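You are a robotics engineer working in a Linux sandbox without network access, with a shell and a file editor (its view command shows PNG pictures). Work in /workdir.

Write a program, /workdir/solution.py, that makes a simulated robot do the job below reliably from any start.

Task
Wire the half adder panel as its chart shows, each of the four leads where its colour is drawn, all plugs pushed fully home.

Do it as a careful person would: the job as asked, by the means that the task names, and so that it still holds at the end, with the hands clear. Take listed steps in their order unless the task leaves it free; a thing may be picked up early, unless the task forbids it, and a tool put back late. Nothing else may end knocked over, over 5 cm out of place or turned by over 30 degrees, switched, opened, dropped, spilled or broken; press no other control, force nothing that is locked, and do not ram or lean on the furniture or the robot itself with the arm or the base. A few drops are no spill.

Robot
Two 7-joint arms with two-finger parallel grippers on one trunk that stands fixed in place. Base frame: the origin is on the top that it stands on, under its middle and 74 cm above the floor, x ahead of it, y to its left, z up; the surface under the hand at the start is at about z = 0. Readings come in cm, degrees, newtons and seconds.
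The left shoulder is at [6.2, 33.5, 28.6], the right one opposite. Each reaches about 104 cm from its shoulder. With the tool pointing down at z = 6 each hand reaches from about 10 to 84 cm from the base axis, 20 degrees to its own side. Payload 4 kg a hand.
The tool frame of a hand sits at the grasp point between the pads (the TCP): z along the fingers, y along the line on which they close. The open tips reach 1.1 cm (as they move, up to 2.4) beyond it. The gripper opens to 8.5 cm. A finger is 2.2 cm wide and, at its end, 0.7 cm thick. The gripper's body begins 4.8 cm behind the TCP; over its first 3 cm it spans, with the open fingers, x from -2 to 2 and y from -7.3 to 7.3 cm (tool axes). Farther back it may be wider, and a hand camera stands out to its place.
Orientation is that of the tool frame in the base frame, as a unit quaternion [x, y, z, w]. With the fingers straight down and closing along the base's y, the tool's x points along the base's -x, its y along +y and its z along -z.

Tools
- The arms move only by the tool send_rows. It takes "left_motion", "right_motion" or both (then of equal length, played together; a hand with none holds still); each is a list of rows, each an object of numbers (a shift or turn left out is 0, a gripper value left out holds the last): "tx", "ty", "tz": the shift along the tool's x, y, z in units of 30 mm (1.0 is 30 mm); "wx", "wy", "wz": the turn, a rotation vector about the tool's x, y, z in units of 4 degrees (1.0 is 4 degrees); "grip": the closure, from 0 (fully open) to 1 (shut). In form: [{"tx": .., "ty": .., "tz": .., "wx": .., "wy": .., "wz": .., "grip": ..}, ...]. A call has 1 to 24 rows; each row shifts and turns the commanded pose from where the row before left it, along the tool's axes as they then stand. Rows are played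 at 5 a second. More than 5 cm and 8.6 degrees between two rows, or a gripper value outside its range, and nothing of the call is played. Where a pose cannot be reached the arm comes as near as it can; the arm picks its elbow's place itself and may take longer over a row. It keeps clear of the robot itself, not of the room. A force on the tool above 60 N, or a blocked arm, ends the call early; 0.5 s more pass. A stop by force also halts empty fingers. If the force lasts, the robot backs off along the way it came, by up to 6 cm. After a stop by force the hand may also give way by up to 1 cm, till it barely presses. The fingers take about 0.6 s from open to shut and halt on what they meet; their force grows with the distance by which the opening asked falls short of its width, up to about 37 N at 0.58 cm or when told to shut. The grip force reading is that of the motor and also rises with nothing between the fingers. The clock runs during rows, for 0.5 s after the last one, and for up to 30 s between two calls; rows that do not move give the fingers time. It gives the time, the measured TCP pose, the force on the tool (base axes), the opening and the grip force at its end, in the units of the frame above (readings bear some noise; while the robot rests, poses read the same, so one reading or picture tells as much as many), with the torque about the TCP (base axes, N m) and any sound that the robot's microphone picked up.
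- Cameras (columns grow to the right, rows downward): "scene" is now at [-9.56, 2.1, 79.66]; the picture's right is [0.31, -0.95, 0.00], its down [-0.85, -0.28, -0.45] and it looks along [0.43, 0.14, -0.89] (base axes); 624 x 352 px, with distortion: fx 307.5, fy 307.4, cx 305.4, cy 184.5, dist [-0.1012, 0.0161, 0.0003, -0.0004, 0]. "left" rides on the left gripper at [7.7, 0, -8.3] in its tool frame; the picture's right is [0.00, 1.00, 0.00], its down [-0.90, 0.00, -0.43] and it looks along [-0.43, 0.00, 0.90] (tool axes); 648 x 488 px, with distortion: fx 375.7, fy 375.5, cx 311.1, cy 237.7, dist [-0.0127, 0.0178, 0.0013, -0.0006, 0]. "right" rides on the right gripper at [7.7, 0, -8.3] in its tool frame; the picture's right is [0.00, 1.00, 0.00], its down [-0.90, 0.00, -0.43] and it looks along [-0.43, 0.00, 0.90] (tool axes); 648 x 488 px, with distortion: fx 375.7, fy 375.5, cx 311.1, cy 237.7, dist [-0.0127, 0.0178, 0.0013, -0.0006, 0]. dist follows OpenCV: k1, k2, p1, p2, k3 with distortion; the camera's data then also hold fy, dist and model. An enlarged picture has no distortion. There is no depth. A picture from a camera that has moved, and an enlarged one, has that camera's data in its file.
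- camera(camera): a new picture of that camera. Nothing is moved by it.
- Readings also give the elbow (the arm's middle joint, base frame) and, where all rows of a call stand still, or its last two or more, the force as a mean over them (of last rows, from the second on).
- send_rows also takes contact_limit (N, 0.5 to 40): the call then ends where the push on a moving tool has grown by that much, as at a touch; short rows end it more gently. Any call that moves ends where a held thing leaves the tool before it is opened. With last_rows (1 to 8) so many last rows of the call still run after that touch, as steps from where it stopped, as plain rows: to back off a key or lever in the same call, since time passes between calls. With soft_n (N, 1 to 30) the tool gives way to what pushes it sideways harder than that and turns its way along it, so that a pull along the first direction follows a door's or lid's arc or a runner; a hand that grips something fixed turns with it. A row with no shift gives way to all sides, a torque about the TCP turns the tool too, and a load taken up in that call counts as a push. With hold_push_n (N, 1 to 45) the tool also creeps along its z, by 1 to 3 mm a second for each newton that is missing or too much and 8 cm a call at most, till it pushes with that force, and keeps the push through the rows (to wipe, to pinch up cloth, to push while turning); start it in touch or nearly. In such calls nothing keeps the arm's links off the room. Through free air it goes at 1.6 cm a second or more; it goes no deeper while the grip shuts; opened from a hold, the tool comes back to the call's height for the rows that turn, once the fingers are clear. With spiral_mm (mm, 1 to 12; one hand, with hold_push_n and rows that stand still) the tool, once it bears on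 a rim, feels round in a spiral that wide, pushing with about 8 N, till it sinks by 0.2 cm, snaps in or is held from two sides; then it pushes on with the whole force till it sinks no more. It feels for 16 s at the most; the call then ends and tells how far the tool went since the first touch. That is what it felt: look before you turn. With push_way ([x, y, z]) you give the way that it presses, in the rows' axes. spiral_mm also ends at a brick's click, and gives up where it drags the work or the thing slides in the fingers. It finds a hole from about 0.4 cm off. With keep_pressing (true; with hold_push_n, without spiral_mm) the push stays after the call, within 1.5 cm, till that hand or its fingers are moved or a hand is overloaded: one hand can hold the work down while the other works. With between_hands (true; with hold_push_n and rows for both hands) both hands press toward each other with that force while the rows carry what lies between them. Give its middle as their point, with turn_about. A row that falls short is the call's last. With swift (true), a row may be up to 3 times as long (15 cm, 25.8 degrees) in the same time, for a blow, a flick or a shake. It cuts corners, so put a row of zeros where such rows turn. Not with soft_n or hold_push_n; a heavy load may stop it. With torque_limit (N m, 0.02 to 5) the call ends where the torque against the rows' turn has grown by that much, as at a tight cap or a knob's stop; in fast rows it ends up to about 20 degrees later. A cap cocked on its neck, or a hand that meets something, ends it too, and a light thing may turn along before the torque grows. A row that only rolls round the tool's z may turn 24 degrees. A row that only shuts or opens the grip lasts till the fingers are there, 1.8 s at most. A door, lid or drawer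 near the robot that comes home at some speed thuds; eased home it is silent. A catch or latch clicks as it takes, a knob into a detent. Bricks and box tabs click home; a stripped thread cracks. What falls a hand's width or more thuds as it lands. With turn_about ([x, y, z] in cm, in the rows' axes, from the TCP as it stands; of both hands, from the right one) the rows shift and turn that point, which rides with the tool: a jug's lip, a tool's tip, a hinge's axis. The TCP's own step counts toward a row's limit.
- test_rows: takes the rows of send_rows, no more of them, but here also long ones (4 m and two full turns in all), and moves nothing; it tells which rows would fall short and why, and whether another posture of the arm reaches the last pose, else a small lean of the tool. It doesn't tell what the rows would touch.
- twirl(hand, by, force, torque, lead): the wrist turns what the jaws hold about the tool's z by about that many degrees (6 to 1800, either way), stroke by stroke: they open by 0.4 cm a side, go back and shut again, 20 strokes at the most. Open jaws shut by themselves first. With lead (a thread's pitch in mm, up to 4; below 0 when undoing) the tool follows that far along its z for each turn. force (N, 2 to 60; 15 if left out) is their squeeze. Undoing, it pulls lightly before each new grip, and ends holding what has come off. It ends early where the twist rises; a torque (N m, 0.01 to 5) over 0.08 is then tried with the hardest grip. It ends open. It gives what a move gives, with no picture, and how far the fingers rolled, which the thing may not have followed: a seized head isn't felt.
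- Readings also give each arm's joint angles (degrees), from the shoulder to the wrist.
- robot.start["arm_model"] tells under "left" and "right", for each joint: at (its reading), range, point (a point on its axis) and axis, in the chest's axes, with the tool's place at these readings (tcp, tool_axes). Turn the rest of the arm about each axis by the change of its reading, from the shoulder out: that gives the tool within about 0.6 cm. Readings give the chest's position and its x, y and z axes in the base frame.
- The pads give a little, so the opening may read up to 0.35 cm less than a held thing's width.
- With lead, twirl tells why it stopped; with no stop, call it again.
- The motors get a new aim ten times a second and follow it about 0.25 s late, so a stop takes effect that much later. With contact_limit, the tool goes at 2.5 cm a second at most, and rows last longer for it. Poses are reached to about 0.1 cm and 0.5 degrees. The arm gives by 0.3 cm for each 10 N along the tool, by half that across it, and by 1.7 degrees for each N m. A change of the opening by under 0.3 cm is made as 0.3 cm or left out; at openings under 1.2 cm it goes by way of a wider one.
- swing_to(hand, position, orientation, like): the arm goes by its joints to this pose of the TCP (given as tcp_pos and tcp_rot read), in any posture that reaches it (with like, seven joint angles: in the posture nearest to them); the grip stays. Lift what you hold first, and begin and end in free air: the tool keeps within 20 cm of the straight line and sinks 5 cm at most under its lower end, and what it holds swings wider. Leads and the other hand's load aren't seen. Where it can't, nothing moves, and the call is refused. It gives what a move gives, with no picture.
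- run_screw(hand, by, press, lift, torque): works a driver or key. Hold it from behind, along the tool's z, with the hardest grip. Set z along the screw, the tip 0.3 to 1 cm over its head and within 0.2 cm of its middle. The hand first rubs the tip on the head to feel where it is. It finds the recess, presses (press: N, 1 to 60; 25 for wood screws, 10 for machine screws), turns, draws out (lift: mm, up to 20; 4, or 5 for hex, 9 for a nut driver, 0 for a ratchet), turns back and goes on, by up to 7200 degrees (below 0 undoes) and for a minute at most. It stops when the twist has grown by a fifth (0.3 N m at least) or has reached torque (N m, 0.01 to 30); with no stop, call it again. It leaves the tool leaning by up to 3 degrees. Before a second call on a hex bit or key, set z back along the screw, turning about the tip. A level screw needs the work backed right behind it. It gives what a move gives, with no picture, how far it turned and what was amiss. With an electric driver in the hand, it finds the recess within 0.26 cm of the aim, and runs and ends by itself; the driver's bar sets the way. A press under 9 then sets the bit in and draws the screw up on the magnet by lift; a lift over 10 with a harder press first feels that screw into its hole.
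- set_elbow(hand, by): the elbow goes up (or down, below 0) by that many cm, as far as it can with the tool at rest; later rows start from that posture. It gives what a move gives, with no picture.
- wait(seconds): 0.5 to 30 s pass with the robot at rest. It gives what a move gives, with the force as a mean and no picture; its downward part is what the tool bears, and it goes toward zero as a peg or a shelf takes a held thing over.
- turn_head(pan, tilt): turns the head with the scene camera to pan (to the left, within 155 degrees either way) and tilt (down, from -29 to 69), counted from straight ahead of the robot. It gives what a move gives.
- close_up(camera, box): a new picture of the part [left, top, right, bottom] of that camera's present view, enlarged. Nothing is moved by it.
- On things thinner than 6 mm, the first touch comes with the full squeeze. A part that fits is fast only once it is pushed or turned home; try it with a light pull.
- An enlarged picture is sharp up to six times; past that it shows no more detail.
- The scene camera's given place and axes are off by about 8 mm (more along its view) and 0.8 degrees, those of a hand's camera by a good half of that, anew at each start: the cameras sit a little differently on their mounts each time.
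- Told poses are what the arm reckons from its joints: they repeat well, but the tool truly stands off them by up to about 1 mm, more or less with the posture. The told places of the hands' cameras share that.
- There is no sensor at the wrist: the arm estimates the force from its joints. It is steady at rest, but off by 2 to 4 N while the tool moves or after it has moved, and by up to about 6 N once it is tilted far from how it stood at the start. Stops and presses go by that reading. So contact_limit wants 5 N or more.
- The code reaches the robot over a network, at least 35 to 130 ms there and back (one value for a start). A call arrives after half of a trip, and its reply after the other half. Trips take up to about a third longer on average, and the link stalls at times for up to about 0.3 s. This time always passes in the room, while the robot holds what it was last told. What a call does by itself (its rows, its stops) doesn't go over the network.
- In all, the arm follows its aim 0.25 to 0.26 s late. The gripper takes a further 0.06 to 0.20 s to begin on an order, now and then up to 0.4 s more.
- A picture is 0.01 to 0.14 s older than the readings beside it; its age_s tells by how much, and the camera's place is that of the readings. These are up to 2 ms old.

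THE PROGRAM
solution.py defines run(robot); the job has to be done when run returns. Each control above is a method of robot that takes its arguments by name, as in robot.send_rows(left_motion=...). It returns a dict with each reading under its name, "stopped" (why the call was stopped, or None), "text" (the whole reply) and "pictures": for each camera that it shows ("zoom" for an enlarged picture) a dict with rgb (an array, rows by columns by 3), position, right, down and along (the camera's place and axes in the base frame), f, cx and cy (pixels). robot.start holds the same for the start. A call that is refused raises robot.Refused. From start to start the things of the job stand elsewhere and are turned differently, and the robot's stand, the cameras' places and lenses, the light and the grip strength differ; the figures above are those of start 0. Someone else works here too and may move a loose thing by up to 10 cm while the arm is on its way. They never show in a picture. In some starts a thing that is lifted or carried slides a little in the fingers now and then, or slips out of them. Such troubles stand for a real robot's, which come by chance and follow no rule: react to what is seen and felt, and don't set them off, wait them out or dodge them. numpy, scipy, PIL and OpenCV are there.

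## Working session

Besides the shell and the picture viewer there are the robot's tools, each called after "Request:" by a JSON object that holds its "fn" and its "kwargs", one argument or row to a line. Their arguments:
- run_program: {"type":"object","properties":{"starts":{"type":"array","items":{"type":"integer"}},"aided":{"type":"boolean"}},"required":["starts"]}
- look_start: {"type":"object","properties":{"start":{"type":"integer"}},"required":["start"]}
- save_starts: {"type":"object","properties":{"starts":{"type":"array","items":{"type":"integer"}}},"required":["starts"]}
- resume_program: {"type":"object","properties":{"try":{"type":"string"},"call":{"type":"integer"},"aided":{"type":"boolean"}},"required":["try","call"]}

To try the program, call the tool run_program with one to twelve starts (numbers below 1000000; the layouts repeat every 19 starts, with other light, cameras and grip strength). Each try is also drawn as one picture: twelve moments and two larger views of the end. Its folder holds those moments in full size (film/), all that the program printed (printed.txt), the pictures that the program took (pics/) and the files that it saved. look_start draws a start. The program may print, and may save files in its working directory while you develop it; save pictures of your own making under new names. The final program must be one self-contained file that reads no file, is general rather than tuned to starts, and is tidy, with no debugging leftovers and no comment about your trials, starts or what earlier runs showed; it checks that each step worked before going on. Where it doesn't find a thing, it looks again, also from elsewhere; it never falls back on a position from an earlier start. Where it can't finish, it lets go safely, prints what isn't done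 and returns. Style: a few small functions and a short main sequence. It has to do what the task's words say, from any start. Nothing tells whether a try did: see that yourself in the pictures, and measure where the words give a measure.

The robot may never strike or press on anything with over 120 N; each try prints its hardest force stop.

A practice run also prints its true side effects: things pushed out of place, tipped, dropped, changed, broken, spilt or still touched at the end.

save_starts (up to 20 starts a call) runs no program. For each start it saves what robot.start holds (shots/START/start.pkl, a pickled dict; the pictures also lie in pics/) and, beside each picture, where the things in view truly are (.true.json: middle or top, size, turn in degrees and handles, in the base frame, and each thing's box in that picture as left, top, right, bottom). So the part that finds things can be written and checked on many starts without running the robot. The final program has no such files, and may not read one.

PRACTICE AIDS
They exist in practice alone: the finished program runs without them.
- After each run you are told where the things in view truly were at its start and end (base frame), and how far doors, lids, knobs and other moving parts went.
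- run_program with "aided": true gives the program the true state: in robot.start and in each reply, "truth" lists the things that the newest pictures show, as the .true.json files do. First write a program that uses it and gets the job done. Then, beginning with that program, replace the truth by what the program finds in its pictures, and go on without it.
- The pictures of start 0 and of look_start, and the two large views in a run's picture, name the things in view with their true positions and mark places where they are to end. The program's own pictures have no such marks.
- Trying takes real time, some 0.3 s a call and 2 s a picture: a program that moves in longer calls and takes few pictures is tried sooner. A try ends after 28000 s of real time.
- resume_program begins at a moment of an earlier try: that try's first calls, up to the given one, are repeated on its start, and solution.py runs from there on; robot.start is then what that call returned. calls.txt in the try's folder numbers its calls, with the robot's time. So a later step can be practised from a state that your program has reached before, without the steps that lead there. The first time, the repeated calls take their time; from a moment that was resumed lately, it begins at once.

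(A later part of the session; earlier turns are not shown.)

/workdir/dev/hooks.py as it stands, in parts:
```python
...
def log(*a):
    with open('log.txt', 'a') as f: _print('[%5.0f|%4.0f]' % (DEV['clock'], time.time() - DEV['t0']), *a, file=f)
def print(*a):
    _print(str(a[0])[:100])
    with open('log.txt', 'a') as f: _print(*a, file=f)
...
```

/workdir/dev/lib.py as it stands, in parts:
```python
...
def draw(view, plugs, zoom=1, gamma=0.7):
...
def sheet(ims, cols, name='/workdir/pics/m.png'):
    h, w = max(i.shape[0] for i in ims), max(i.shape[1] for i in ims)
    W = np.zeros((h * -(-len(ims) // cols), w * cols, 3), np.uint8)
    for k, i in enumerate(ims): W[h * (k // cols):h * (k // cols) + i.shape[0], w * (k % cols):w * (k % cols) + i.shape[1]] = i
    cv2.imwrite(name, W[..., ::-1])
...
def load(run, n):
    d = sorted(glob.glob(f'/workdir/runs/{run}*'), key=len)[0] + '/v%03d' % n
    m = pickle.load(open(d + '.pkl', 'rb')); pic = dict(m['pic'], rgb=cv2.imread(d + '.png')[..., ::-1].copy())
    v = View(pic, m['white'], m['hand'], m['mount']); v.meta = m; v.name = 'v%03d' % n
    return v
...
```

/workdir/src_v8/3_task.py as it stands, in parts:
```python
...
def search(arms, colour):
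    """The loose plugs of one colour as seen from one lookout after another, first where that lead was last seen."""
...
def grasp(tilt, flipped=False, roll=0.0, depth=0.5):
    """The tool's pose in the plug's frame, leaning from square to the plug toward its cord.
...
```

```bash
cd /workdir; for s in 56 21; do echo == $s; grep -E "plug_in|grip|entered|press|rise |snap|draw_out|travel.* 21\. ?\]" runs/041_start$s/log.txt | sed -E 's/^\[ *([0-9]+)\| *[0-9]+\] +/\1 /; s/ +/ /g' | cut -c1-110 | head -$([ $s = 56 ] && echo 150 || echo 75); done
```

```text
== 56
89 plug_in ======== red 4 cpu 17
144 grip 1.23 34.4 F [-0.2 -3.2 0.3] tcp [11.25 21.27 2.59]
191 entered True [-0. 0. -0.4] F [ 0.4 -1.5 3.8]
196 TEXT heard: snap snap
196 press 17 F [-1.3 -7.7 17.9] tcp [31.94 27.21 6.29]
202 press 26 F [ -4.6 -10.7 29. ] tcp [31.97 27.3 6.16]
212 NOTE rise 0.02 (0.0) v030
221 plug_in ======== red 0 cpu 35
274 grip 1.23 34.5 F [-0.3 -2.5 0.6] tcp [15.87 21.3 2.59]
328 entered True [-0.03 -0.01 -0.39] F [-0.4 -1.4 4.7]
333 TEXT heard: snap snap
333 press 17 F [-1.2 -5.3 16.2] tcp [31.59 35.95 6.27]
338 press 26 F [ -3.8 -11.3 28. ] tcp [31.67 36.04 6.2 ]
350 NOTE rise 0.03 (0.0) v046
359 plug_in ======== yellow 1 cpu 50
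419 grip 1.23 35.0 F [-0.2 0.1 0.6] tcp [30.66 50.33 2.84]
525 grip 1.23 35.3 F [ 0.3 0.8 -0.5] tcp [23.34 55.01 2.61]
606 entered True [ 0.05 -0.03 -0.47] F [1.1 0. 6.5]
612 TEXT heard: snap snap
612 press 17 F [ 1.6 -0.5 17.8] tcp [29.67 35.2 6.28]
617 press 26 F [-0.1 -1.7 28.9] tcp [29.67 35.19 6.24]
622 NOTE rise 0.01 (0.0) v074
631 plug_in ======== blue 5 cpu 140
684 grip 1.23 34.9 F [0.8 0.1 0.4] tcp [19.25 52. 2.6 ]
708 travel left n 70 i 17 q [ 56. 19. -2. 125. 34. 73. 26.] tcp [29.2 26.9 21. ]
732 entered True [-0.01 0.03 -0.72] F [2.4 0.5 4.7]
737 TEXT heard: snap snap
737 press 17 F [ 2.4 -2.2 17.7] tcp [29.13 26.89 6.35]
743 press 26 F [ 0.6 -2.3 27.3] tcp [29.16 26.9 6.19]
749 NOTE rise -0.00 (0.0) v090
757 plug_in ======== blue 2 cpu 159
817 grip 1.31 35.2 F [-0.2 -3.7 -1.1] tcp [17.79 43.52 3.22]
839 travel right n 172 i 16 q [ 64. 41. -30. 90. -97. -33. -86.] tcp [24.4 35.7 21. ]
937 entered False [-0.12 -0.3 -0.11] F [ 0.7 -0.4 0.8]
937 draw_out NOTE
947 travel right n 173 i 19 q [ 69. 41. 13. 83. -66. 41. -90.] tcp [25.7 35.5 21. ]
1043 entered False [ 0.08 -0.3 0.03] F [-1.5 0.6 1.5]
1043 draw_out NOTE
1088 plug_in ======== blue 2 cpu 303
1138 grip 1.31 35.2 F [ 1.3 0.1 -0.6] tcp [26.32 37.5 7.36]
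1151 travel right n 180 i 18 q [ 75. 38. 14. 96. -94. 25. -75.] tcp [25.4 35.4 21. ]
1175 entered True [ 0.04 -0.16 -0.29] F [-0.1 2.3 2.2]
1181 press 17 F [-2.9 -6.5 19.8] tcp [25.35 35.52 6.87]
1186 press 26 F [-3.5 -8.4 28.6] tcp [25.34 35.68 6.65]
1203 NOTE rise 0.70 (0.7) v147
1206 grip 1.23 34.9 F [ 0. -4.6 -1.4] tcp [25.39 35.04 6.49]
1211 press 20 F [ -2.8 -10.2 22.2] tcp [25.35 35.31 6.22]
1216 press 31 F [ -3.6 -10.7 33.8] tcp [25.35 35.47 5.78]
1234 NOTE rise 0.71 (0.7) v148
1237 grip 1.23 34.5 F [-0.2 -4.5 -0.6] tcp [25.39 35. 6.44]
1237 draw_out NOTE
1266 entered True [-0.02 0.01 -0.54] F [-0.1 0.4 1.7]
1271 press 17 F [-1.6 -0.2 18.5] tcp [25.36 35.77 6.77]
1277 press 26 F [-0.9 5.3 28. ] tcp [25.29 36.49 5.78]
1290 NOTE rise nan (nan) v155
1293 grip 0.0 28.8 F [-0.6 -2.8 -1. ] tcp [25.46 34.95 5.84]
1306 plug_in ======== blue 2 cpu 321
1382 grip 1.23 34.7 F [ 0.3 -0.7 -0.8] tcp [25.08 39.25 6.31]
1478 grip 1.27 35.1 F [0.8 0.6 2.4] tcp [23.7 14.13 2.64]
1494 travel right n 180 i 16 q [ 63. 41. -30. 95. 99. 34. 78.] tcp [24.3 35.5 21. ]
1518 entered True [ 0.01 0.02 -0.43] F [ 0.9 -2.2 5.5]
1524 TEXT heard: snap snap
1524 press 17 F [-2.2 -8.1 18.8] tcp [24.39 35.64 6.26]
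1529 press 26 F [ -3.1 -10.1 27.9] tcp [24.43 35.74 6.21]
1541 NOTE rise 0.04 (0.0) v186
1550 plug_in ======== yellow 6 cpu 371
1616 grip 1.31 35.0 F [0.2 1. 1.2] tcp [16.48 13.14 2.94]
1728 grip 1.23 35.1 F [ 0.9 -3. 0.2] tcp [27.21 15.26 2.59]
1742 travel right n 239 i 16 q [ 94. 30. 18. 113. 137. 12. 24.] tcp [24.3 27.2 21. ]
1766 entered True [ 0.01 -0.03 -0.39] F [-1.3 -1.1 3.4]
1772 press 17 F [-3.2 -7. 19.6] tcp [24.4 27.28 6.73]
1777 press 26 F [ -3.3 -11.8 28.2] tcp [24.45 27.32 6.61]
1788 NOTE rise 0.39 (0.4) v214
1790 grip 1.23 35.4 F [ 1.3 -3.8 -1.6] tcp [24.3 26.86 6.28]
1795 TEXT heard: snap snap
1795 press 20 F [-4.3 -8.4 22.2] tcp [24.25 26.98 5.82]
1801 press 31 F [ -6.2 -14.9 34.3] tcp [24.24 26.97 5.8 ]
1812 NOTE rise 0.03 (0.0) v215
1821 plug_in ======== green 7 cpu 449
1884 grip 1.23 34.8 F [-0.3 -2.1 1. ] tcp [22.55 4.01 2.67]
1940 travel right n 138 i 16 q [ 71. 30. -19. 112. 110. 30. 56.] tcp [21.1 27.1 21. ]
1989 entered True [-0.05 -0.05 -0.4 ] F [-0.6 -0.2 4.6]
1995 TEXT heard: snap snap
1995 press 17 F [-2.2 -7.1 17.3] tcp [21.16 27.15 6.34]
2000 press 26 F [-2.4 -8.2 28.4] tcp [21.2 27.26 6.19]
2011 NOTE rise 0.02 (0.0) v233
2020 plug_in ======== green 3 cpu 553
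2073 grip 1.23 35.0 F [-1.3 -3.5 0.5] tcp [21.38 33.67 6.05]
2124 entered True [-0.03 -0.08 -0.38] F [-0.5 -1.3 4.1]
2130 press 17 F [-0.8 -7.2 18.5] tcp [21.22 35.68 6.64]
2135 press 26 F [ -1.6 -11.4 28.2] tcp [21.25 35.74 6.55]
2146 NOTE rise 0.46 (0.5) v249
2149 grip 1.23 34.7 F [ 0.6 -1.1 -0.6] tcp [21.12 35.27 6.36]
2154 press 20 F [-1.8 -9.5 22.8] tcp [21.13 35.51 6.17]
2159 press 31 F [ -1.8 -14.3 34.2] tcp [21.18 35.63 5.79]
2172 NOTE rise 0.44 (0.5) v250
2175 grip 1.23 34.2 F [-1.4 -1.7 0.3] tcp [21.05 35.27 6.3 ]
2175 draw_out NOTE
2182 travel right n 96 i 16 q [86. 37. -1. 97. 95. 21. 68.] tcp [21.1 35.5 21. ]
2251 entered True [-0.08 -0.19 -0.3 ] F [ 0.3 -2.9 5.2]
2256 press 17 F [-2.1 -6.9 18.2] tcp [21.1 35.47 6.1 ]
2261 press 26 F [ -2. -10.8 28.3] tcp [21.17 35.6 5.77]
2273 NOTE rise 0.58 (0.6) v263
2276 grip 1.23 34.8 F [ 0.4 -3.1 -0.6] tcp [20.87 35.29 6.23]
2281 press 20 F [-1.1 -9.4 21.9] tcp [21.07 35.48 6.03]
2286 press 31 F [ -1.4 -12.5 33.1] tcp [21.15 35.59 5.66]
2299 NOTE rise 0.60 (0.6) v264
2302 grip 1.23 34.1 F [ 0.7 -3.1 -0.9] tcp [21.03 35.24 6.15]
2302 draw_out NOTE
2353 plug_in ======== green 3 cpu 602
2402 grip 1.31 34.6 F [-0.7 -3. 0.7] tcp [12.91 21.72 2.47]
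2438 entered True [ 0.01 0.08 -0.43] F [-0.5 -1.9 4.9]
2444 press 17 F [-1.6 -7.2 19.5] tcp [21.76 35.82 7.22]
2449 press 26 F [ -3.1 -10.7 28.6] tcp [21.75 35.93 7.13]
2461 NOTE rise 0.63 (0.6) v280
2464 grip 1.23 32.2 F [ 0.3 -2.1 -0.5] tcp [21.52 35.22 6.75]
2470 press 20 F [ -1.9 -10. 22.1] tcp [21.65 35.51 6.3 ]
2475 press 31 F [ -2.7 -14.1 34.9] tcp [21.68 35.63 5.97]
2488 NOTE rise 0.64 (0.6) v281
2491 grip 1.23 34.4 F [ 1.4 -2.8 -1.8] tcp [21.55 35.17 6.64]
2491 draw_out NOTE
2497 travel right n 75 i 17 q [ 89. 36. 18. 91. 147. -15. 26.] tcp [21.6 35.4 21. ]
2519 entered True [-0.02 0.08 -0.58] F [0.3 0.2 1. ]
2524 press 17 F [-0.1 -1. 17.2] tcp [21.77 36.06 7.08]
2530 press 26 F [ 1.9 4.3 28.7] tcp [21.95 36.7 5.95]
2543 NOTE rise nan (1.3) v288
2546 grip 1.23 34.8 F [ 1. -2.3 -1.5] tcp [21.71 35.18 6.02]
2552 press 20 F [-2.8 -7.9 22.4] tcp [21.75 35.5 5.96]
2557 press 31 F [ -3.5 -13.4 33.9] tcp [21.75 35.5 5.95]
2568 NOTE rise nan (nan) v289
2585 plug_in ======== yellow 1 cpu 626
2606 grip 1.31 34.8 F [-0.1 -4.3 -1.1] tcp [29.27 35.39 6.44]
2611 press 17 F [ -5. -10.7 19. ] tcp [29.29 35.66 6.22]
2617 press 26 F [ -5.9 -14. 29. ] tcp [29.35 35.75 6.15]
2628 NOTE rise 0.02 (0.1) v293
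2637 plug_in ======== green 3 cpu 628
2730 plug_in ======== green 3 cpu 648
2794 travel right n 127 i 16 q [110. 31. 37. 110. 146. -2. 9.] tcp [21.2 27.1 21. ]
2803 grip 1.23 35.2 F [ 0.4 -2.9 -1.2] tcp [21.18 27.21 6.44]
2803 draw_out NOTE
2860 travel right n 126 i 15 q [ 78. 33. -18. 101. 78. 41. 74.] tcp [20.8 27.5 21. ]
2898 entered True [ 0.01 -0.02 -0.44] F [ 0.4 -2.2 6.1]
2903 TEXT heard: snap snap
2903 press 17 F [-1.5 -7.1 17.8] tcp [20.81 27.53 6.4 ]
2908 press 26 F [ -2.4 -11.5 28.6] tcp [20.84 27.58 6.35]
2918 NOTE rise -0.00 (0.0) v321
3028 grip 1.12 30.4 F [ 0. -0.4 -1.8] tcp [24.4 31.88 6.7 ]
3123 grip 1.31 34.8 F [-2.1 0. 0.9] tcp [22.25 23.28 6.29]
3218 grip 1.27 34.6 F [-0.3 2.7 1.4] tcp [30.18 14.65 3.42]
3237 travel right n 70 i 17 q [ 77. 35. -1. 95. -146. -5. -36.] tcp [21.6 35.4 21. ]
== 21
104 plug_in ======== red 4 cpu 18
166 grip 1.25 29.2 F [-1. 0.7 0. ] tcp [36.12 6.42 2.65]
213 entered True [ 0.01 -0.03 -0.38] F [0.2 0.3 3.2]
219 TEXT heard: snap snap
219 press 17 F [-3.7 -5.3 18.4] tcp [38.42 21.97 6.24]
224 press 26 F [ -3.9 -10. 31.1] tcp [38.41 22.1 6. ]
234 NOTE rise 0.02 (0.0) v028
244 plug_in ======== red 0 cpu 38
302 grip 1.25 29.1 F [ 0.2 -0.1 -0.6] tcp [31.68 13.46 4.37]
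335 entered True [ 0.05 -0.03 -0.47] F [-2.1 -3.1 4.9]
341 TEXT heard: snap snap
341 press 17 F [ -4.5 -10. 20.4] tcp [38.8 30.74 6.4 ]
346 press 26 F [ -8.1 -12.7 28.1] tcp [38.78 30.84 6.35]
358 NOTE rise 0.02 (0.0) v044
366 plug_in ======== yellow 1 cpu 52
431 grip 1.25 29.0 F [ 1. 1.5 -0.7] tcp [18.38 35.71 2.52]
472 entered True [-0.06 -0.04 -0.43] F [-2.8 -1.3 5.8]
478 press 17 F [-3.9 -7.7 17.6] tcp [33.14 31.41 6.75]
483 press 26 F [-5. -8.5 28.7] tcp [33.18 31.41 6.66]
494 NOTE rise 0.41 (0.4) v060
496 grip 1.25 28.6 F [ 1. -0.2 -0.4] tcp [32.65 31.22 6.5 ]
502 press 20 F [-2.5 -8.6 20.9] tcp [32.96 31.3 5.87]
507 press 31 F [ -5.4 -12.5 32.6] tcp [32.95 31.3 5.86]
519 NOTE rise 0.43 (0.4) v061
522 grip 1.25 28.4 F [-0.8 1.7 0.3] tcp [32.7 31.18 6.42]
522 draw_out NOTE
533 travel right n 157 i 17 q [ 80. 37. 29. 97. 95. -25. 85.] tcp [34.2 30.4 21. ]
593 entered True [-0.05 -0.17 -0.34] F [-0.5 -4. 6.6]
599 press 17 F [-3.3 -6.8 16.1] tcp [34.15 30.27 6.3 ]
604 press 26 F [-4.6 -8.4 28.4] tcp [34.2 30.51 5.79]
617 NOTE rise 0.65 (0.6) v074
620 grip 1.25 28.5 F [ 1.5 2.2 -1.2] tcp [34.03 30.25 6.76]
625 press 20 F [-1.6 -7.2 21.9] tcp [34.15 30.49 6.26]
630 press 31 F [ -5.9 -11.4 32.4] tcp [34.23 30.65 5.8 ]
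644 NOTE rise 0.62 (0.6) v075
647 grip 1.25 28.6 F [ 1.1 2.1 -0.8] tcp [33.96 29.98 6.24]
647 draw_out NOTE
684 plug_in ======== yellow 1 cpu 89
746 grip 1.29 29.0 F [2.6 2.1 2.5] tcp [27.97 44.41 2.76]
765 travel right n 172 i 15 q [ 67. 38. -17. 96. 93. 33. 71.] tcp [33.1 30.8 21. ]
790 entered True [ 0.07 0.12 -0.44] F [-1.7 0.3 1.9]
796 TEXT heard: snap snap
796 press 17 F [-5. -9.7 17.8] tcp [33.27 30.9 6.08]
801 press 26 F [ -3.9 -11.8 27.8] tcp [33.32 31. 5.96]
811 NOTE rise 0.02 (0.0) v094
820 plug_in ======== blue 5 cpu 111
883 grip 1.25 28.9 F [ 2. -0.5 2.3] tcp [26.36 47.24 2.53]
906 travel left n 100 i 17 q [ 53. 26. -2. 112. 34. 77. 31.] tcp [34.2 22. 21. ]
932 entered True [ 0.01 0.01 -0.69] F [-3.2 0.6 3.2]
937 TEXT heard: snap snap
937 press 17 F [-4.1 -0.7 18.5] tcp [34.23 21.98 6.44]
942 press 26 F [-3. -1.6 25.7] tcp [34.22 21.98 6.38]
949 NOTE rise -0.00 (0.0) v110
958 plug_in ======== blue 2 cpu 130
1018 grip 1.25 28.9 F [1.1 2. 0.8] tcp [27.09 41.73 3.39]
1031 travel right n 254 i 15 q [ 70. 38. -16. 88. 62. 37. 99.] tcp [28.9 31. 21. ]
1057 entered True [-0.03 -0.01 -0.38] F [-0.9 -2.5 1.6]
1063 press 17 F [-4.3 -6.1 19.3] tcp [29.07 31.06 6.88]
1068 press 26 F [ -4.3 -11.2 28.6] tcp [29.13 31.15 6.63]
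1079 NOTE rise 0.54 (0.6) v126
1082 grip 1.25 28.7 F [1. 2.4 0. ] tcp [28.77 30.75 6.71]
1087 press 20 F [-3.4 -9. 22.6] tcp [28.97 30.97 6.1 ]
1093 press 31 F [ -4.4 -12.2 33.2] tcp [29.01 31.02 5.93]
1106 NOTE rise 0.54 (0.5) v127
1110 grip 1.25 28.7 F [ 0.1 3.2 -0.9] tcp [28.77 30.71 6.57]
1110 draw_out NOTE
1121 travel right n 245 i 18 q [ 79. 37. 29. 92. 108. -38. 83.] tcp [30.2 30.5 21. ]
1160 entered True [ 0.11 0.03 -0.51] F [-2. 1.1 1.7]
1165 press 17 F [-0.1 -2.3 16.9] tcp [30.31 30.86 6.98]
1170 press 26 F [-1.2 1.9 28.6] tcp [30.32 31.29 5.92]
1183 NOTE rise nan (nan) v134
1191 grip 0.04 0.0 F [ 3.9 -0.1 -1. ] tcp [30.14 30.27 6.35]
1199 plug_in ======== blue 2 cpu 149
1300 grip 1.29 28.3 F [-0.4 3.1 2.5] tcp [30.19 30.72 6.51]
1398 grip 1.33 28.6 F [0.9 1.2 0.1] tcp [19.81 12.65 2.56]
```

```bash
cd /workdir; ls -lt dev | head -40; grep -n -A22 "def bear" src_v6/2_arms.py; grep -l soft_n dev/*.py
```

```text
total 804
-rw-r--r-- 1 agent agent    290 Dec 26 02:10 x_snag3.py
-rw-r--r-- 1 agent agent    951 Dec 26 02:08 k41.py
-rw-r--r-- 1 agent agent    817 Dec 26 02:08 k40.py
-rw-r--r-- 1 agent agent    998 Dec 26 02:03 x_snag2.py
-rw-r--r-- 1 agent agent   1322 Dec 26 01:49 x_snag.py
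-rw-r--r-- 1 agent agent   1161 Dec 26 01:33 x_swing2.py
-rw-r--r-- 1 agent agent   1205 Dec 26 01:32 x_swing.py
-rw-r--r-- 1 agent agent    758 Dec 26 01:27 k38.py
-rw-r--r-- 1 agent agent   7986 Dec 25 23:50 hooks.py
-rw-r--r-- 1 agent agent   6482 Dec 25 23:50 e42.py
-rw-r--r-- 1 agent agent   5256 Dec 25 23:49 k37_0.txt
-rw-r--r-- 1 agent agent   5255 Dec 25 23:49 k37_1.txt
-rw-r--r-- 1 agent agent   1082 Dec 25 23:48 k37.py
-rw-r--r-- 1 agent agent    446 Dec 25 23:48 k36.py
-rw-r--r-- 1 agent agent 179632 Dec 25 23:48 held23.pkl
-rw-r--r-- 1 agent agent    908 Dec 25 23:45 k35.py
-rw-r--r-- 1 agent agent   1761 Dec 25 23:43 e41.py
-rw-r--r-- 1 agent agent   2258 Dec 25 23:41 e40.py
-rw-r--r-- 1 agent agent 205883 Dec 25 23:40 routes.pkl
-rw-r--r-- 1 agent agent   2454 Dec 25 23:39 k32.py
-rw-r--r-- 1 agent agent    449 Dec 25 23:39 k34.py
-rw-r--r-- 1 agent agent    924 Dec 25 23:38 k33.py
-rw-r--r-- 1 agent agent    928 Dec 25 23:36 k31.py
-rw-r--r-- 1 agent agent    540 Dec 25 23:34 x_e6.py
-rw-r--r-- 1 agent agent    319 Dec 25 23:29 x_e5.py
-rw-r--r-- 1 agent agent    813 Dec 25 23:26 x_e4.py
-rw-r--r-- 1 agent agent    982 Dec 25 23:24 x_e3.py
-rw-r--r-- 1 agent agent    847 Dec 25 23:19 x_e2.py
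-rw-r--r-- 1 agent agent    400 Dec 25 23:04 x_e1.py
-rw-r--r-- 1 agent agent   1093 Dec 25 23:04 x_push.py
-rw-r--r-- 1 agent agent    497 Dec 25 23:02 k30.py
-rw-r--r-- 1 agent agent   1095 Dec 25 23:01 k29.py
-rw-r--r-- 1 agent agent    666 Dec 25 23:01 k28.py
-rw-r--r-- 1 agent agent   1044 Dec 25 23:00 k27.py
-rw-r--r-- 1 agent agent   1893 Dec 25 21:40 k26.py
-rw-r--r-- 1 agent agent   1333 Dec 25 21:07 x_stir.py
-rw-r--r-- 1 agent agent    345 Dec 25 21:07 callno.py
-rw-r--r-- 1 agent agent    395 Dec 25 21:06 k25.py
-rw-r--r-- 1 agent agent    931 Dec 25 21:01 k24.py
334:    def bear(self, force):
335-        """Presses down, or eases off, till the held plug bears that force and none from the side."""
336-        for _ in range(12):
337-            missing, along = force * UP + self.unloaded - self.reading("contact_force"), self.tcp[:3, 2]
338-            if np.linalg.norm(missing) < 4.5:
339-                break
340-            step = -1.2 * GIVE * (missing + along * (along @ missing))
341-            self.shift(step / max(1, np.linalg.norm(step) / 0.4), 0.15)
342-
343-    def grip(self, closure):
344-        self.call("send_rows", **{f"{self.side}_motion": [{"grip": closure}]})
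345-
346-    def look(self, at, zoom):
347-        """A picture from the hand once it has come to rest, enlarged round a point."""
348-        self.call("wait", seconds=0.5)
349-        self.lens.remount(self.mount)
350-        if zoom == 1:
351-            picture = self.call("camera", camera=self.side)["pictures"][self.side]
352-        else:
353-            size = np.array(self.lens.rgb.shape[1::-1])
354-            middle = self.lens.pixels(place(self.lens.hand @ np.linalg.inv(self.tcp), at))
355-            corner = np.clip(middle - size / zoom / 2, 0, size - size / zoom)
356-            box = np.append(corner, corner + size / zoom).astype(int).tolist()
```

```bash
cd /workdir; cat > dev/k42.py <<'E'
import re,glob,numpy as np
np.set_printoptions(precision=2,suppress=True,linewidth=200)
def vec(s): return np.array(s.split(),float)
R=[]
for d in sorted(glob.glob('runs/034_start*')+glob.glob('runs/041_start*')):
    L=open(d+'/log.txt').read().split('\n'); cur=None
    for l in L:
        m=re.search(r'travel (left|right)',l)
        if m: side=m.group(1)
        m=re.search(r' grip ([\d.]+) ([\d.]+)',l)
        if m: gw,gf=float(m.group(1)),float(m.group(2))
        m=re.search(r'held v\d+ .* pitch (-?[\d.]+).* TRUE \[(.*)\] \S+ (\d+)',l)
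        if m: pitch,tt=float(m.group(1)),int(m.group(3))
        m=re.search(r'\[ *(\d+)\|.*entered True \[(.*?)\] F \[(.*?)\]',l)
        if m: cur=dict(run=d[5:],t=int(m.group(1)),side=side,off=vec(m.group(2)),F0=vec(m.group(3)),gw=gw,gf=gf,P=[],snap=None,pitch=pitch,tt=tt)
        if cur is None: continue
        if 'heard: snap' in l and cur['snap'] is None: cur['snap']=len(cur['P'])
        m=re.search(r'press \d+ F \[(.*?)\] tcp \[(.*?)\]',l)
        if m: cur['P'].append((vec(m.group(1)),vec(m.group(2))))
        m=re.search(r'NOTE rise (\S+) \((\S+)\)',l)
        if m: cur['rise']=float(m.group(2)); R.append(cur); cur=None
for r in R: r['lat']=np.linalg.norm(r['P'][1][0][:2])
for side in ('left','right'):
    X=[r for r in R if r['side']==side]
    print(side,len(X),'fail',sum(not r['rise']<0.15 for r in X),'late snap',sum(r['snap']==1 for r in X),'lat',np.percentile([r['lat'] for r in X],[10,50,90]))
for lo,hi in ((0,3),(3,6),(6,9),(9,12),(12,30)):
    X=[r for r in R if lo<=r['lat']<hi]; print(lo,hi,len(X),sum(r['snap']!=0 for r in X))
for r in R:
    if r['snap']!=0 or not r['rise']<0.15: print(r['run'],r['t'],r['side'],r['gw'],r['gf'],'pitch',r['pitch'],r['tt'],r['off'],r['P'][0][0],r['P'][1][0],r['snap'],r['rise'])
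E
python dev/k42.py
```

```text
left 71 fail 3 late snap 4 lat [1.53 2.82 5.59]
right 150 fail 22 late snap 8 lat [ 4.85  7.65 11.17]
0 3 41 4
3 6 63 7
6 9 70 5
9 12 41 16
12 30 6 3
034_start21 423 right 1.25 28.7 pitch -1.5 1 [-0.07  0.01 -0.43] [ 0.3 -5.5 18.6] [-3.1 -7.6 27.4] None 0.4
034_start21 620 left 1.25 29.3 pitch -0.1 0 [-0.    0.   -0.42] [-6.3  0.1 16.9] [-3.9 -0.7 26.4] None 0.2
034_start21 818 right 1.25 28.8 pitch -1.6 2 [-0.02 -0.02 -0.33] [-1.9 -6.6 19.2] [ -1.2 -11.   27.7] None 0.5
034_start21 942 right 1.25 29.2 pitch -1.0 1 [ 0.   -0.2  -0.37] [-2.6 -9.1 20.7] [ -3.9 -11.5  28.2] 1 0.2
034_start26 726 right 1.23 25.8 pitch -0.9 1 [ 0.02  0.02 -0.46] [-2.9 -6.6 21.2] [-4.7 -6.5 29. ] 1 0.0
034_start32 750 left 1.25 41.1 pitch 0.6 1 [ 0.02  0.01 -0.48] [-3.  -0.7 17.2] [ 0.7  0.3 25.1] 1 0.2
034_start37 157 right 1.25 36.2 pitch 1.1 1 [ 0.05  0.13 -0.44] [-1.  -4.8 19.2] [-2.9 -9.2 28.9] None 0.4
034_start37 237 right 1.25 36.3 pitch -0.4 1 [ 0.03  0.05 -0.43] [-1.7 -5.1 21.1] [-2.4 -9.2 27.7] 1 0.0
034_start37 1283 right 1.25 36.0 pitch 0.1 1 [ 0.04  0.13 -0.47] [-1.7 -4.2 18.7] [-3.2 -9.8 29.3] None 0.2
034_start38 393 right 1.32 34.1 pitch 2.9 3 [-0.28  0.   -0.26] [-2.  -3.4 19. ] [-3.  -6.4 29.2] 1 0.0
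034_start38 1217 right 1.25 34.6 pitch -4.7 4 [-0.    0.04 -0.47] [-3.  -6.3 17.5] [-5.  -8.7 26.3] 1 0.0
034_start39 367 right 1.25 27.0 pitch 0.2 4 [ 0.    0.02 -0.34] [-4.1 -6.7 16.4] [-5.  -8.5 27.4] None 0.6
034_start39 458 right 1.27 24.1 pitch -0.0 1 [-0.03 -0.04 -0.6 ] [-3.2 -5.6 18.4] [-4.5 -8.3 27.4] None 0.7
034_start39 638 right 1.27 26.4 pitch -1.2 0 [-0.05 -0.03 -0.42] [-2.3 -5.3 18. ] [-4.9 -7.9 27.8] 1 0.0
034_start39 1009 right 1.25 26.8 pitch -0.3 2 [-0.03  0.06 -0.39] [-4.7 -4.3 18.2] [-3.2 -7.  23.8] 1 0.1
034_start47 970 right 1.29 39.7 pitch -1.1 0 [-0.    0.04 -0.48] [-1.1 -2.9 17. ] [-3.  -5.2 27.3] 0 0.3
041_start17 487 left 1.25 37.8 pitch 0.5 1 [ 0.05 -0.03 -0.46] [-1.2  0.5 16.9] [-1.3  0.4 24.6] 1 0.0
041_start21 472 right 1.25 29.0 pitch -1.3 1 [-0.06 -0.04 -0.43] [-3.9 -7.7 17.6] [-5.  -8.5 28.7] None 0.4
041_start21 593 right 1.25 28.4 pitch 0.5 2 [-0.05 -0.17 -0.34] [-3.3 -6.8 16.1] [-4.6 -8.4 28.4] None 0.6
041_start21 1057 right 1.25 28.9 pitch 0.6 0 [-0.03 -0.01 -0.38] [-4.3 -6.1 19.3] [ -4.3 -11.2  28.6] None 0.6
041_start21 1160 right 1.25 28.7 pitch 0.1 1 [ 0.11  0.03 -0.51] [-0.1 -2.3 16.9] [-1.2  1.9 28.6] None nan
041_start21 1998 right 1.25 29.1 pitch -4.3 4 [-0.05 -0.12 -0.37] [ 1.1 -4.3 18.2] [-2.  -4.9 29.1] 1 0.0
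041_start46 704 left 1.24 24.5 pitch 1.4 1 [ 0.04  0.09 -0.68] [-3.5 -0.1 16.6] [-3.6 -0.9 24.4] None 0.2
041_start46 798 left 1.24 24.3 pitch 2.8 3 [ 0.06  0.16 -0.49] [ 0.1  0.9 13.6] [-2.3  2.  27.1] 1 0.0
041_start49 869 right 1.33 41.3 pitch 5.9 3 [ 0.28  0.28 -0.49] [-4.2 -3.2 18.4] [-5.3 -5.7 27.2] None 0.4
041_start53 1062 left 1.31 33.3 pitch -2.7 5 [ 0.09  0.24 -0.5 ] [-3.1 -0.9 11.2] [-4.9 -2.7 25.8] 1 0.0
041_start55 591 left 1.3 29.9 pitch 0.1 33 [ 0.02  0.03 -0.79] [-1.6 -2.9 16.1] [-7.4 -5.9 25. ] None -0.1
041_start56 1175 right 1.31 35.2 pitch -5.7 6 [ 0.04 -0.16 -0.29] [-2.9 -6.5 19.8] [-3.5 -8.4 28.6] None 0.7
041_start56 1266 right 1.23 34.5 pitch 0.1 2 [-0.02  0.01 -0.54] [-1.6 -0.2 18.5] [-0.9  5.3 28. ] None nan
041_start56 1766 right 1.23 35.1 pitch -1.9 2 [ 0.01 -0.03 -0.39] [-3.2 -7.  19.6] [ -3.3 -11.8  28.2] None 0.4
041_start56 2124 right 1.23 35.0 pitch -2.6 2 [-0.03 -0.08 -0.38] [-0.8 -7.2 18.5] [ -1.6 -11.4  28.2] None 0.5
041_start56 2251 right 1.23 34.2 pitch 0.0 0 [-0.08 -0.19 -0.3 ] [-2.1 -6.9 18.2] [ -2.  -10.8  28.3] None 0.6
041_start56 2438 right 1.31 34.6 pitch 0.4 0 [ 0.01  0.08 -0.43] [-1.6 -7.2 19.5] [ -3.1 -10.7  28.6] None 0.6
041_start56 2519 right 1.23 34.4 pitch 0.1 1 [-0.02  0.08 -0.58] [-0.1 -1.  17.2] [ 1.9  4.3 28.7] None 1.3
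041_start56 3463 right 1.23 34.4 pitch 0.5 1 [ 0.03 -0.06 -0.42] [-2.4 -9.6 19.6] [ -4.4 -12.5  27.9] None 0.5
041_start56 3556 right 1.23 34.4 pitch 0.1 1 [ 0.05 -0.05 -0.62] [-1.2 -1.7 17.7] [-0.2  2.4 28.2] None 1.3
```

```bash
cd /workdir; cat dev/x_push.py dev/x_e1.py dev/x_e3.py dev/x_e5.py dev/x_e6.py dev/callno.py; grep -E "^\[ *(12[3-9][0-9])\|" runs/041_start56/log.txt | cut -c1-200;  grep -E "^\[ *(11[0-9][0-9])\|" runs/041_start21/log.txt | cut -c1-200
```

```text
CASES = {588: ('023_start26', 90, 'blue'), 1391: ('023_start26', 190, 'green'), 941: ('023_start21', 117, 'blue'), 1207: ('023_start31', 154, 'green')}
def state(arm, tag=''):
    log(tag, 'tcp', arm.tcp[:3, 3], 'F', arm.reading('contact_force') - arm.unloaded, 'M', arm.reading('moment'), 'w', arm.reading('gripper_width'), arm.reading('gripper_force'))
def peek(arm, socket):
    v = arm.look(socket + 1.5 * UP, 2.2); log('   peek', v.name, truth_near(arm.lead, arm.plug))
    return v
def run(robot):
    name, n, colour = CASES[min(CASES, key=lambda t: abs(t - robot.start['clock']))]
    arms, arm, room = restore(robot, name, n, colour)
    index = int(np.argmin([np.linalg.norm(room.socket(i) - arm.tip) for i in range(8)]))
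    socket = room.socket(index)
    arm.unloaded = arm.reading('contact_force') - 5 * UP
    arm.shift((arm.tip - place(arm.plug, MIDDLE)) * [1, 1, 0])
    state(arm, 'start')
    experiment(arm, socket)
    arm.bear(0); arm.grip(JAWS_OPEN)
    view = arm.look(socket + 1.5 * UP, 2.2)
    rise_of(view, colour, socket)
    print(open('log.txt').read()[-90:])
def experiment(arm, socket):
    for k in range(14):
        missing, along = 42 * UP + arm.unloaded - arm.reading("contact_force"), arm.tcp[:3, 2]
        step = -1.2 * GIVE * (missing + along * (along @ missing))
        arm.shift(step / max(1, np.linalg.norm(step) / 0.25), 0.15)
        state(arm, 'step'); arm.call('wait', seconds=0.5); state(arm, '   wait')
        if k % 2: peek(arm, socket)
TILT, SHOULDER = 45, False
def press(arm, socket, force):
    spot = arm.tcp[:3, 3]
    for k in range(12):
        missing, along = force - (arm.reading("contact_force") - arm.unloaded)[2], arm.tcp[:3, 2]
        if abs(missing) < 3: break
        more = -np.clip(missing, -6, 6) * UP
        arm.shift(GIVE * (more + 0.5 * along * (along @ more)) + (spot - arm.tcp[:3, 3]) * [1, 1, 0], 0.15)
        state(arm, 'step')
        if k % 2: peek(arm, socket)
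def experiment(arm, socket):
    if SHOULDER:
        arm.bear(18); arm.bear(0); arm.grip(JAWS_OPEN)
        view = peek(arm, socket); rise = rise_of(view, arm.lead, socket)
        rotation = turn(EY, TILT - 90)
        hold = pose([0, 0, -3.35] - rotation @ [0, 0, 2.35], rotation)
        arm.move(pose(socket + rise * UP, axes_of(-UP, arm.tcp[:3, 1])) @ hold, contact_limit=12)
        arm.unloaded = arm.reading('contact_force')
        arm.grip(1.0); state(arm, 'gripped'); peek(arm, socket)
    press(arm, socket, 36)
K = 0.0
def experiment(arm, socket):
    for k in range(12):
        missing, along = 36 * UP + arm.unloaded - arm.reading("contact_force"), arm.tcp[:3, 2]
        if missing[2] < 4: break
        step = -0.3 * UP + K * 0.3 * unit(along * [1, 1, 0])
        arm.shift(step, 0.15); state(arm, 'step'); peek(arm, socket)
OFF = -0.4
def press(arm, force, reach):
    spiral = turn(UP, np.arange(24) * 45) @ EX * np.linspace(0, reach, 24)[:, None]
    rows = [dict(zip(("tx", "ty", "tz"), step.tolist())) for step in (np.roll(spiral, -1, 0) - spiral) @ arm.tcp[:3, :3] / 3]
    r = arm.call("send_rows", **{f"{arm.side}_motion": rows}, hold_push_n=force, push_way=(-arm.tcp[2, :3]).tolist())

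def experiment(arm, socket):
    arm.shift(OFF * unit(arm.tcp[:3, 2] * [1, 1, 0]))
    press(arm, 24, 0.5); state(arm, 'pressed'); peek(arm, socket); state(arm, 'later')
import sys,re,glob
def callno(run,n):
    L=[l.split() for l in open(f'/workdir/runs/{run}/calls.txt') if l[0].isdigit()]
    P=[l for l in L if l[3] in ('camera','close_up')]
    extra=len(P)-len(glob.glob(f'/workdir/runs/{run}/v*.png'))
    return P[n-1+extra], extra
for a in sys.argv[1:]:
    run,n=a.split(':'); print(a,callno(run,int(n)))
[ 1234|2325] NOTE rise 0.71 (0.7) v148
[ 1234|2326]   tail 0.65
[ 1237|2334]  grip 1.23 34.5 F [-0.2 -4.5 -0.6] tcp [25.39 35.    6.44]
[ 1237|2334] draw_out NOTE
[ 1244|2352]  travel right n 184 i 18 q [ 66.  38.   0.  96. -96.  19. -68.] tcp [25.5 35.3 20.8]
[ 1248|2362]  held v149 c=[25.22 37.28 12.67] yaw=-180.0 tilt=0.1 pitch 0.1 d [0. 0. 0.]  TRUE [25.2, 37.6, 13.2] 48.0 2
[ 1254|2375]  sight_socket -> [25.38 37.27  3.4 ]
[ 1256|2383]  held v152 c=[25.38 37.23  6.29] yaw=-180.0 tilt=0.1 pitch 0.1 d [0. 0. 0.]  TRUE [25.4, 37.5, 6.8] 48.0 2
[ 1258|2389]  held v153 c=[25.31 37.29  6.28] yaw=-180.0 tilt=0.1 pitch 0.1 d [0. 0. 0.]  TRUE [25.3, 37.6, 6.8] 48.0 2
[ 1265|2406]  held v154 c=[25.36 37.27  5.36] yaw=-180.0 tilt=0.1 pitch 0.1 d [ 0.  0. -0.]  TRUE [25.3, 37.6, 5.9] 48.0 2
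[ 1266|2408]  entered True [-0.02  0.01 -0.54] F [-0.1  0.4  1.7]
[ 1271|2419]  press 17 F [-1.6 -0.2 18.5] tcp [25.36 35.77  6.77]
[ 1277|2432]  press 26 F [-0.9  5.3 28. ] tcp [25.29 36.49  5.78]
[ 1287|2452]  eased n 10 F [-1.   2.5  4.2] tcp [25.32 36.59  5.82]
[ 1290|2458] NOTE rise nan (nan) v155
[ 1290|2458]   tail nan
[ 1293|2464]  grip 0.0 28.8 F [-0.6 -2.8 -1. ] tcp [25.46 34.95  5.84]
[ 1293|2464]  release c=[25.46 36.95  4.08] yaw=8.1 tilt=0.8 F [-0.6 -2.8 -1. ]
[ 1103|1717]  eased n 10 F [1.  2.  3.2] tcp [29.03 31.02  5.97]
[ 1106|1722] NOTE rise 0.54 (0.5) v127
[ 1106|1722]   tail 0.52
[ 1110|1728]  grip 1.25 28.7 F [ 0.1  3.2 -0.9] tcp [28.77 30.71  6.57]
[ 1110|1728] draw_out NOTE
[ 1114|1738] NOTE refused swing_to was refused: it found no way there; nothing moved [ 74.  43. -10.  92.  73.  30.  84.] [ 67.  39.  -5.  92. 102.   2.  77.]
[ 1121|1750]  travel right n 245 i 18 q [ 79.  37.  29.  92. 108. -38.  83.] tcp [30.2 30.5 21. ]
[ 1126|1763]  held v128 c=[30.34 32.3  12.48] yaw=81.5 tilt=0.1 pitch -0.0 d [0. 0. 0.]  TRUE [30.4, 32.6, 13.0] -136.0 1
[ 1131|1776]  sight_socket -> [30.24 32.27  3.39]
[ 1134|1783]  held v131 c=[30.24 32.33  6.29] yaw=81.5 tilt=0.1 pitch -0.0 d [-0. -0. -0.]  TRUE [30.3, 32.6, 6.8] -136.0 1
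[ 1134|1783] sweep NOTE
[ 1151|1820]  held v132 c=[30.19 32.27  6.22] yaw=97.3 tilt=0.2 pitch 0.0 d [0. 0. 0.]  TRUE [30.2, 32.6, 6.8] -136.0 1
[ 1158|1836]  held v133 c=[30.34 32.29  5.39] yaw=110.6 tilt=0.2 pitch 0.1 d [-0.  0.  0.]  TRUE [30.4, 32.6, 5.9] -136.0 1
[ 1160|1839]  entered True [ 0.11  0.03 -0.51] F [-2.   1.1  1.7]
[ 1165|1852]  press 17 F [-0.1 -2.3 16.9] tcp [30.31 30.86  6.98]
[ 1170|1864]  press 26 F [-1.2  1.9 28.6] tcp [30.32 31.29  5.92]
[ 1181|1891]  eased n 10 F [0.6 1.  4. ] tcp [30.33 31.29  5.98]
[ 1183|1901] NOTE rise nan (nan) v134
[ 1183|1901]   tail nan
[ 1191|1918]  grip 0.04 0.0 F [ 3.9 -0.1 -1. ] tcp [30.14 30.27  6.35]
[ 1191|1918]  release c=[30.14 32.13  4.3 ] yaw=0.0 tilt=0.3 F [ 3.9 -0.1 -1. ]
[ 1199|1931]  withdrawn F [1.1 1.5 0. ]
[ 1199|1931] plug_in ======== blue 2 cpu 149
```

```bash
cd /workdir; grep -E "^\[ *(11[6-9][0-9]|12[0-3][0-9])\|" runs/041_start56/log.txt | cut -c1-200; python - <<'E'
exec(open('dev/lib.py').read())
for n in (146,147,148,149,154,155):
    v=load('041_start56',n); print(n,v.hand[:3,3],np.degrees(np.arcsin(-v.hand[2,2])), v.hand[:3,1])
print(grasp(45)[:3,3], grasp(40)[:3,3])
sheet([draw(load('041_start56',n),[]) for n in (146,147,148,149,154,155)],3)
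E
```

```text
[ 1161|2141]  sight_socket -> [25.36 37.27  3.4 ]
[ 1164|2150]  held v144 c=[25.32 37.47  6.38] yaw=-0.4 tilt=4.6 pitch -4.6 d [ 0.    0.01 -0.01]  TRUE [25.2, 37.6, 6.3] 61.0 5
[ 1167|2159]  held v145 c=[25.46 37.48  6.23] yaw=-5.7 tilt=4.0 pitch -4.0 d [-0.02  0.    0.02]  TRUE [25.4, 37.6, 6.2] 61.0 5
[ 1173|2179]  held v146 c=[25.43 37.35  5.61] yaw=-5.4 tilt=5.7 pitch -5.7 d [ 0.06 -0.   -0.03]  TRUE [25.3, 37.5, 5.6] 61.0 6
[ 1175|2184]  entered True [ 0.04 -0.16 -0.29] F [-0.1  2.3  2.2]
[ 1181|2197]  press 17 F [-2.9 -6.5 19.8] tcp [25.35 35.52  6.87]
[ 1186|2208]  press 26 F [-3.5 -8.4 28.6] tcp [25.34 35.68  6.65]
[ 1196|2228]  eased n 10 F [-0.4  2.   4.2] tcp [25.31 35.67  6.72]
[ 1203|2242] NOTE rise 0.70 (0.7) v147
[ 1203|2242]   tail 0.67
[ 1206|2250]  grip 1.23 34.9 F [ 0.  -4.6 -1.4] tcp [25.39 35.04  6.49]
[ 1211|2268]  press 20 F [ -2.8 -10.2  22.2] tcp [25.35 35.31  6.22]
[ 1216|2282]  press 31 F [ -3.6 -10.7  33.8] tcp [25.35 35.47  5.78]
[ 1227|2311]  eased n 10 F [-0.4  2.2  4.2] tcp [25.33 35.49  5.85]
[ 1234|2325] NOTE rise 0.71 (0.7) v148
[ 1234|2326]   tail 0.65
[ 1237|2334]  grip 1.23 34.5 F [-0.2 -4.5 -0.6] tcp [25.39 35.    6.44]
[ 1237|2334] draw_out NOTE
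146 [25.38 35.45  7.49] 39.84390307396951 [-1.   -0.01 -0.  ]
147 [25.31 35.66  6.72] 38.97241796019459 [-1.   -0.01 -0.  ]
148 [25.32 35.49  5.86] 39.00672912441302 [-1.   -0.01  0.  ]
149 [25.22 35.26 14.42] 38.89913752888585 [-1.  0.  0.]
154 [25.36 35.25  7.11] 38.89913752888585 [-1.  0.  0.]
155 [25.32 36.59  5.82] 38.39093520010575 [-1.  0.  0.]
[ 1.94  0.   -3.03] [ 2.01  0.   -2.88]
```

View /workdir/pics/m.png

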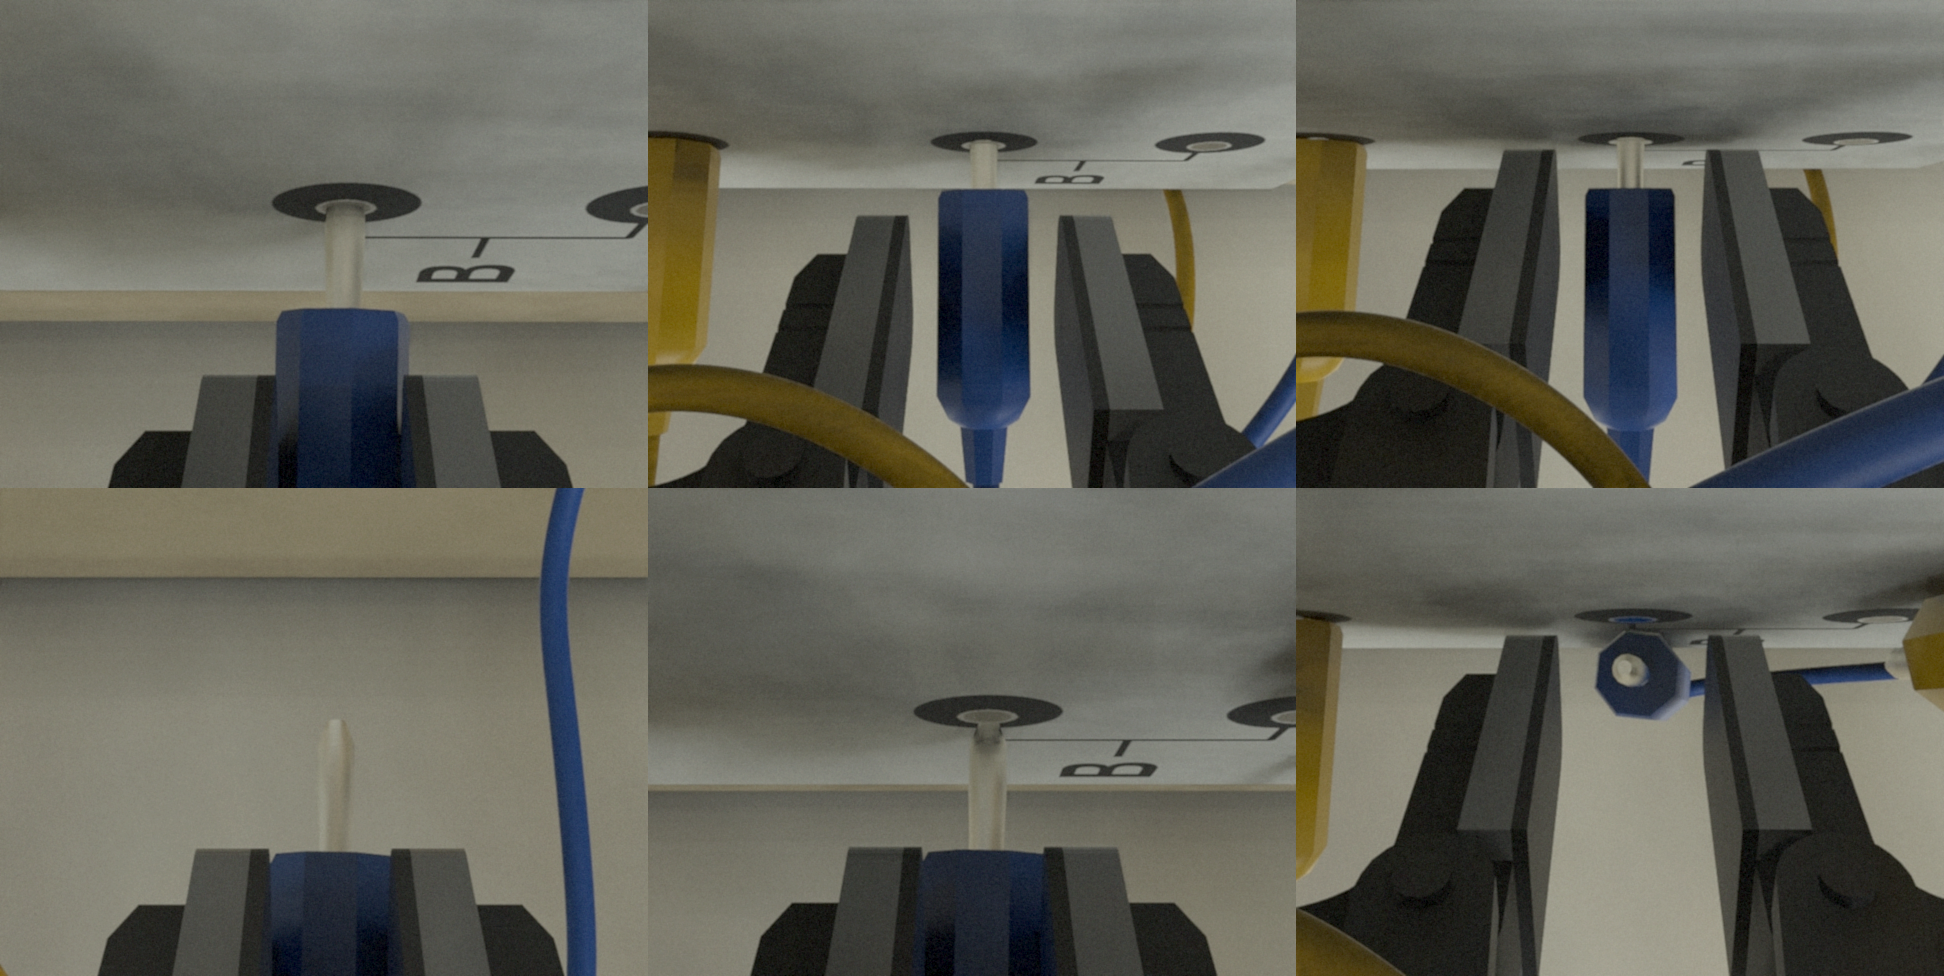

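```bash
cd /workdir; grep -E "^\[ *(4[4-9][0-9])\|" runs/041_start21/log.txt | cut -c1-170; awk '$2>465 && $2<485' runs/041_start21/calls.txt
```

```text
[  448| 673]  travel right n 158 i 14 q [82. 41.  0. 82. 58. 41. 88.] tcp [33.  31.4 20.9]
[  452| 683]  held v054 c=[34.61 32.38 12.51] yaw=-59.4 tilt=0.9 pitch -0.9 d [0.02 0.07 0.06]  TRUE [34.7, 32.3, 12.5] -60.0 1
[  458| 691]  sight_socket -> [34.62 32.33  3.38]
[  460| 698]  held v057 c=[34.62 32.35  6.28] yaw=-111.9 tilt=0.4 pitch -0.3 d [-0.01  0.02 -0.02]  TRUE [34.7, 32.3, 6.3] -60.0 1
[  463| 702]  held v058 c=[34.6  32.35  6.28] yaw=-83.2 tilt=1.8 pitch -1.6 d [ 0.04  0.01 -0.01]  TRUE [34.7, 32.3, 6.3] -60.0 0
[  470| 714]  held v059 c=[34.61 32.3   5.46] yaw=-83.0 tilt=1.4 pitch -1.3 d [-0.01  0.    0.03]  TRUE [34.7, 32.2, 5.5] -60.0 1
[  472| 715]  entered True [-0.06 -0.04 -0.43] F [-2.8 -1.3  5.8]
[  478| 724]  press 17 F [-3.9 -7.7 17.6] tcp [33.14 31.41  6.75]
[  483| 733]  press 26 F [-5.  -8.5 28.7] tcp [33.18 31.41  6.66]
[  491| 742]  eased n 8 F [0.  1.6 3.7] tcp [33.17 31.38  6.68]
[  494| 746] NOTE rise 0.41 (0.4) v060
[  494| 746]   tail 0.42
[  496| 749]  grip 1.25 28.6 F [ 1.  -0.2 -0.4] tcp [32.65 31.22  6.5 ]
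278 465.2 s send_rows
279 466.0 s send_rows
280 469.3 s send_rows
281 470.4 s wait
282 470.5 s close_up
283 472.1 s send_rows
284 477.5 s send_rows
285 482.9 s send_rows
286 484.3 s send_rows
```

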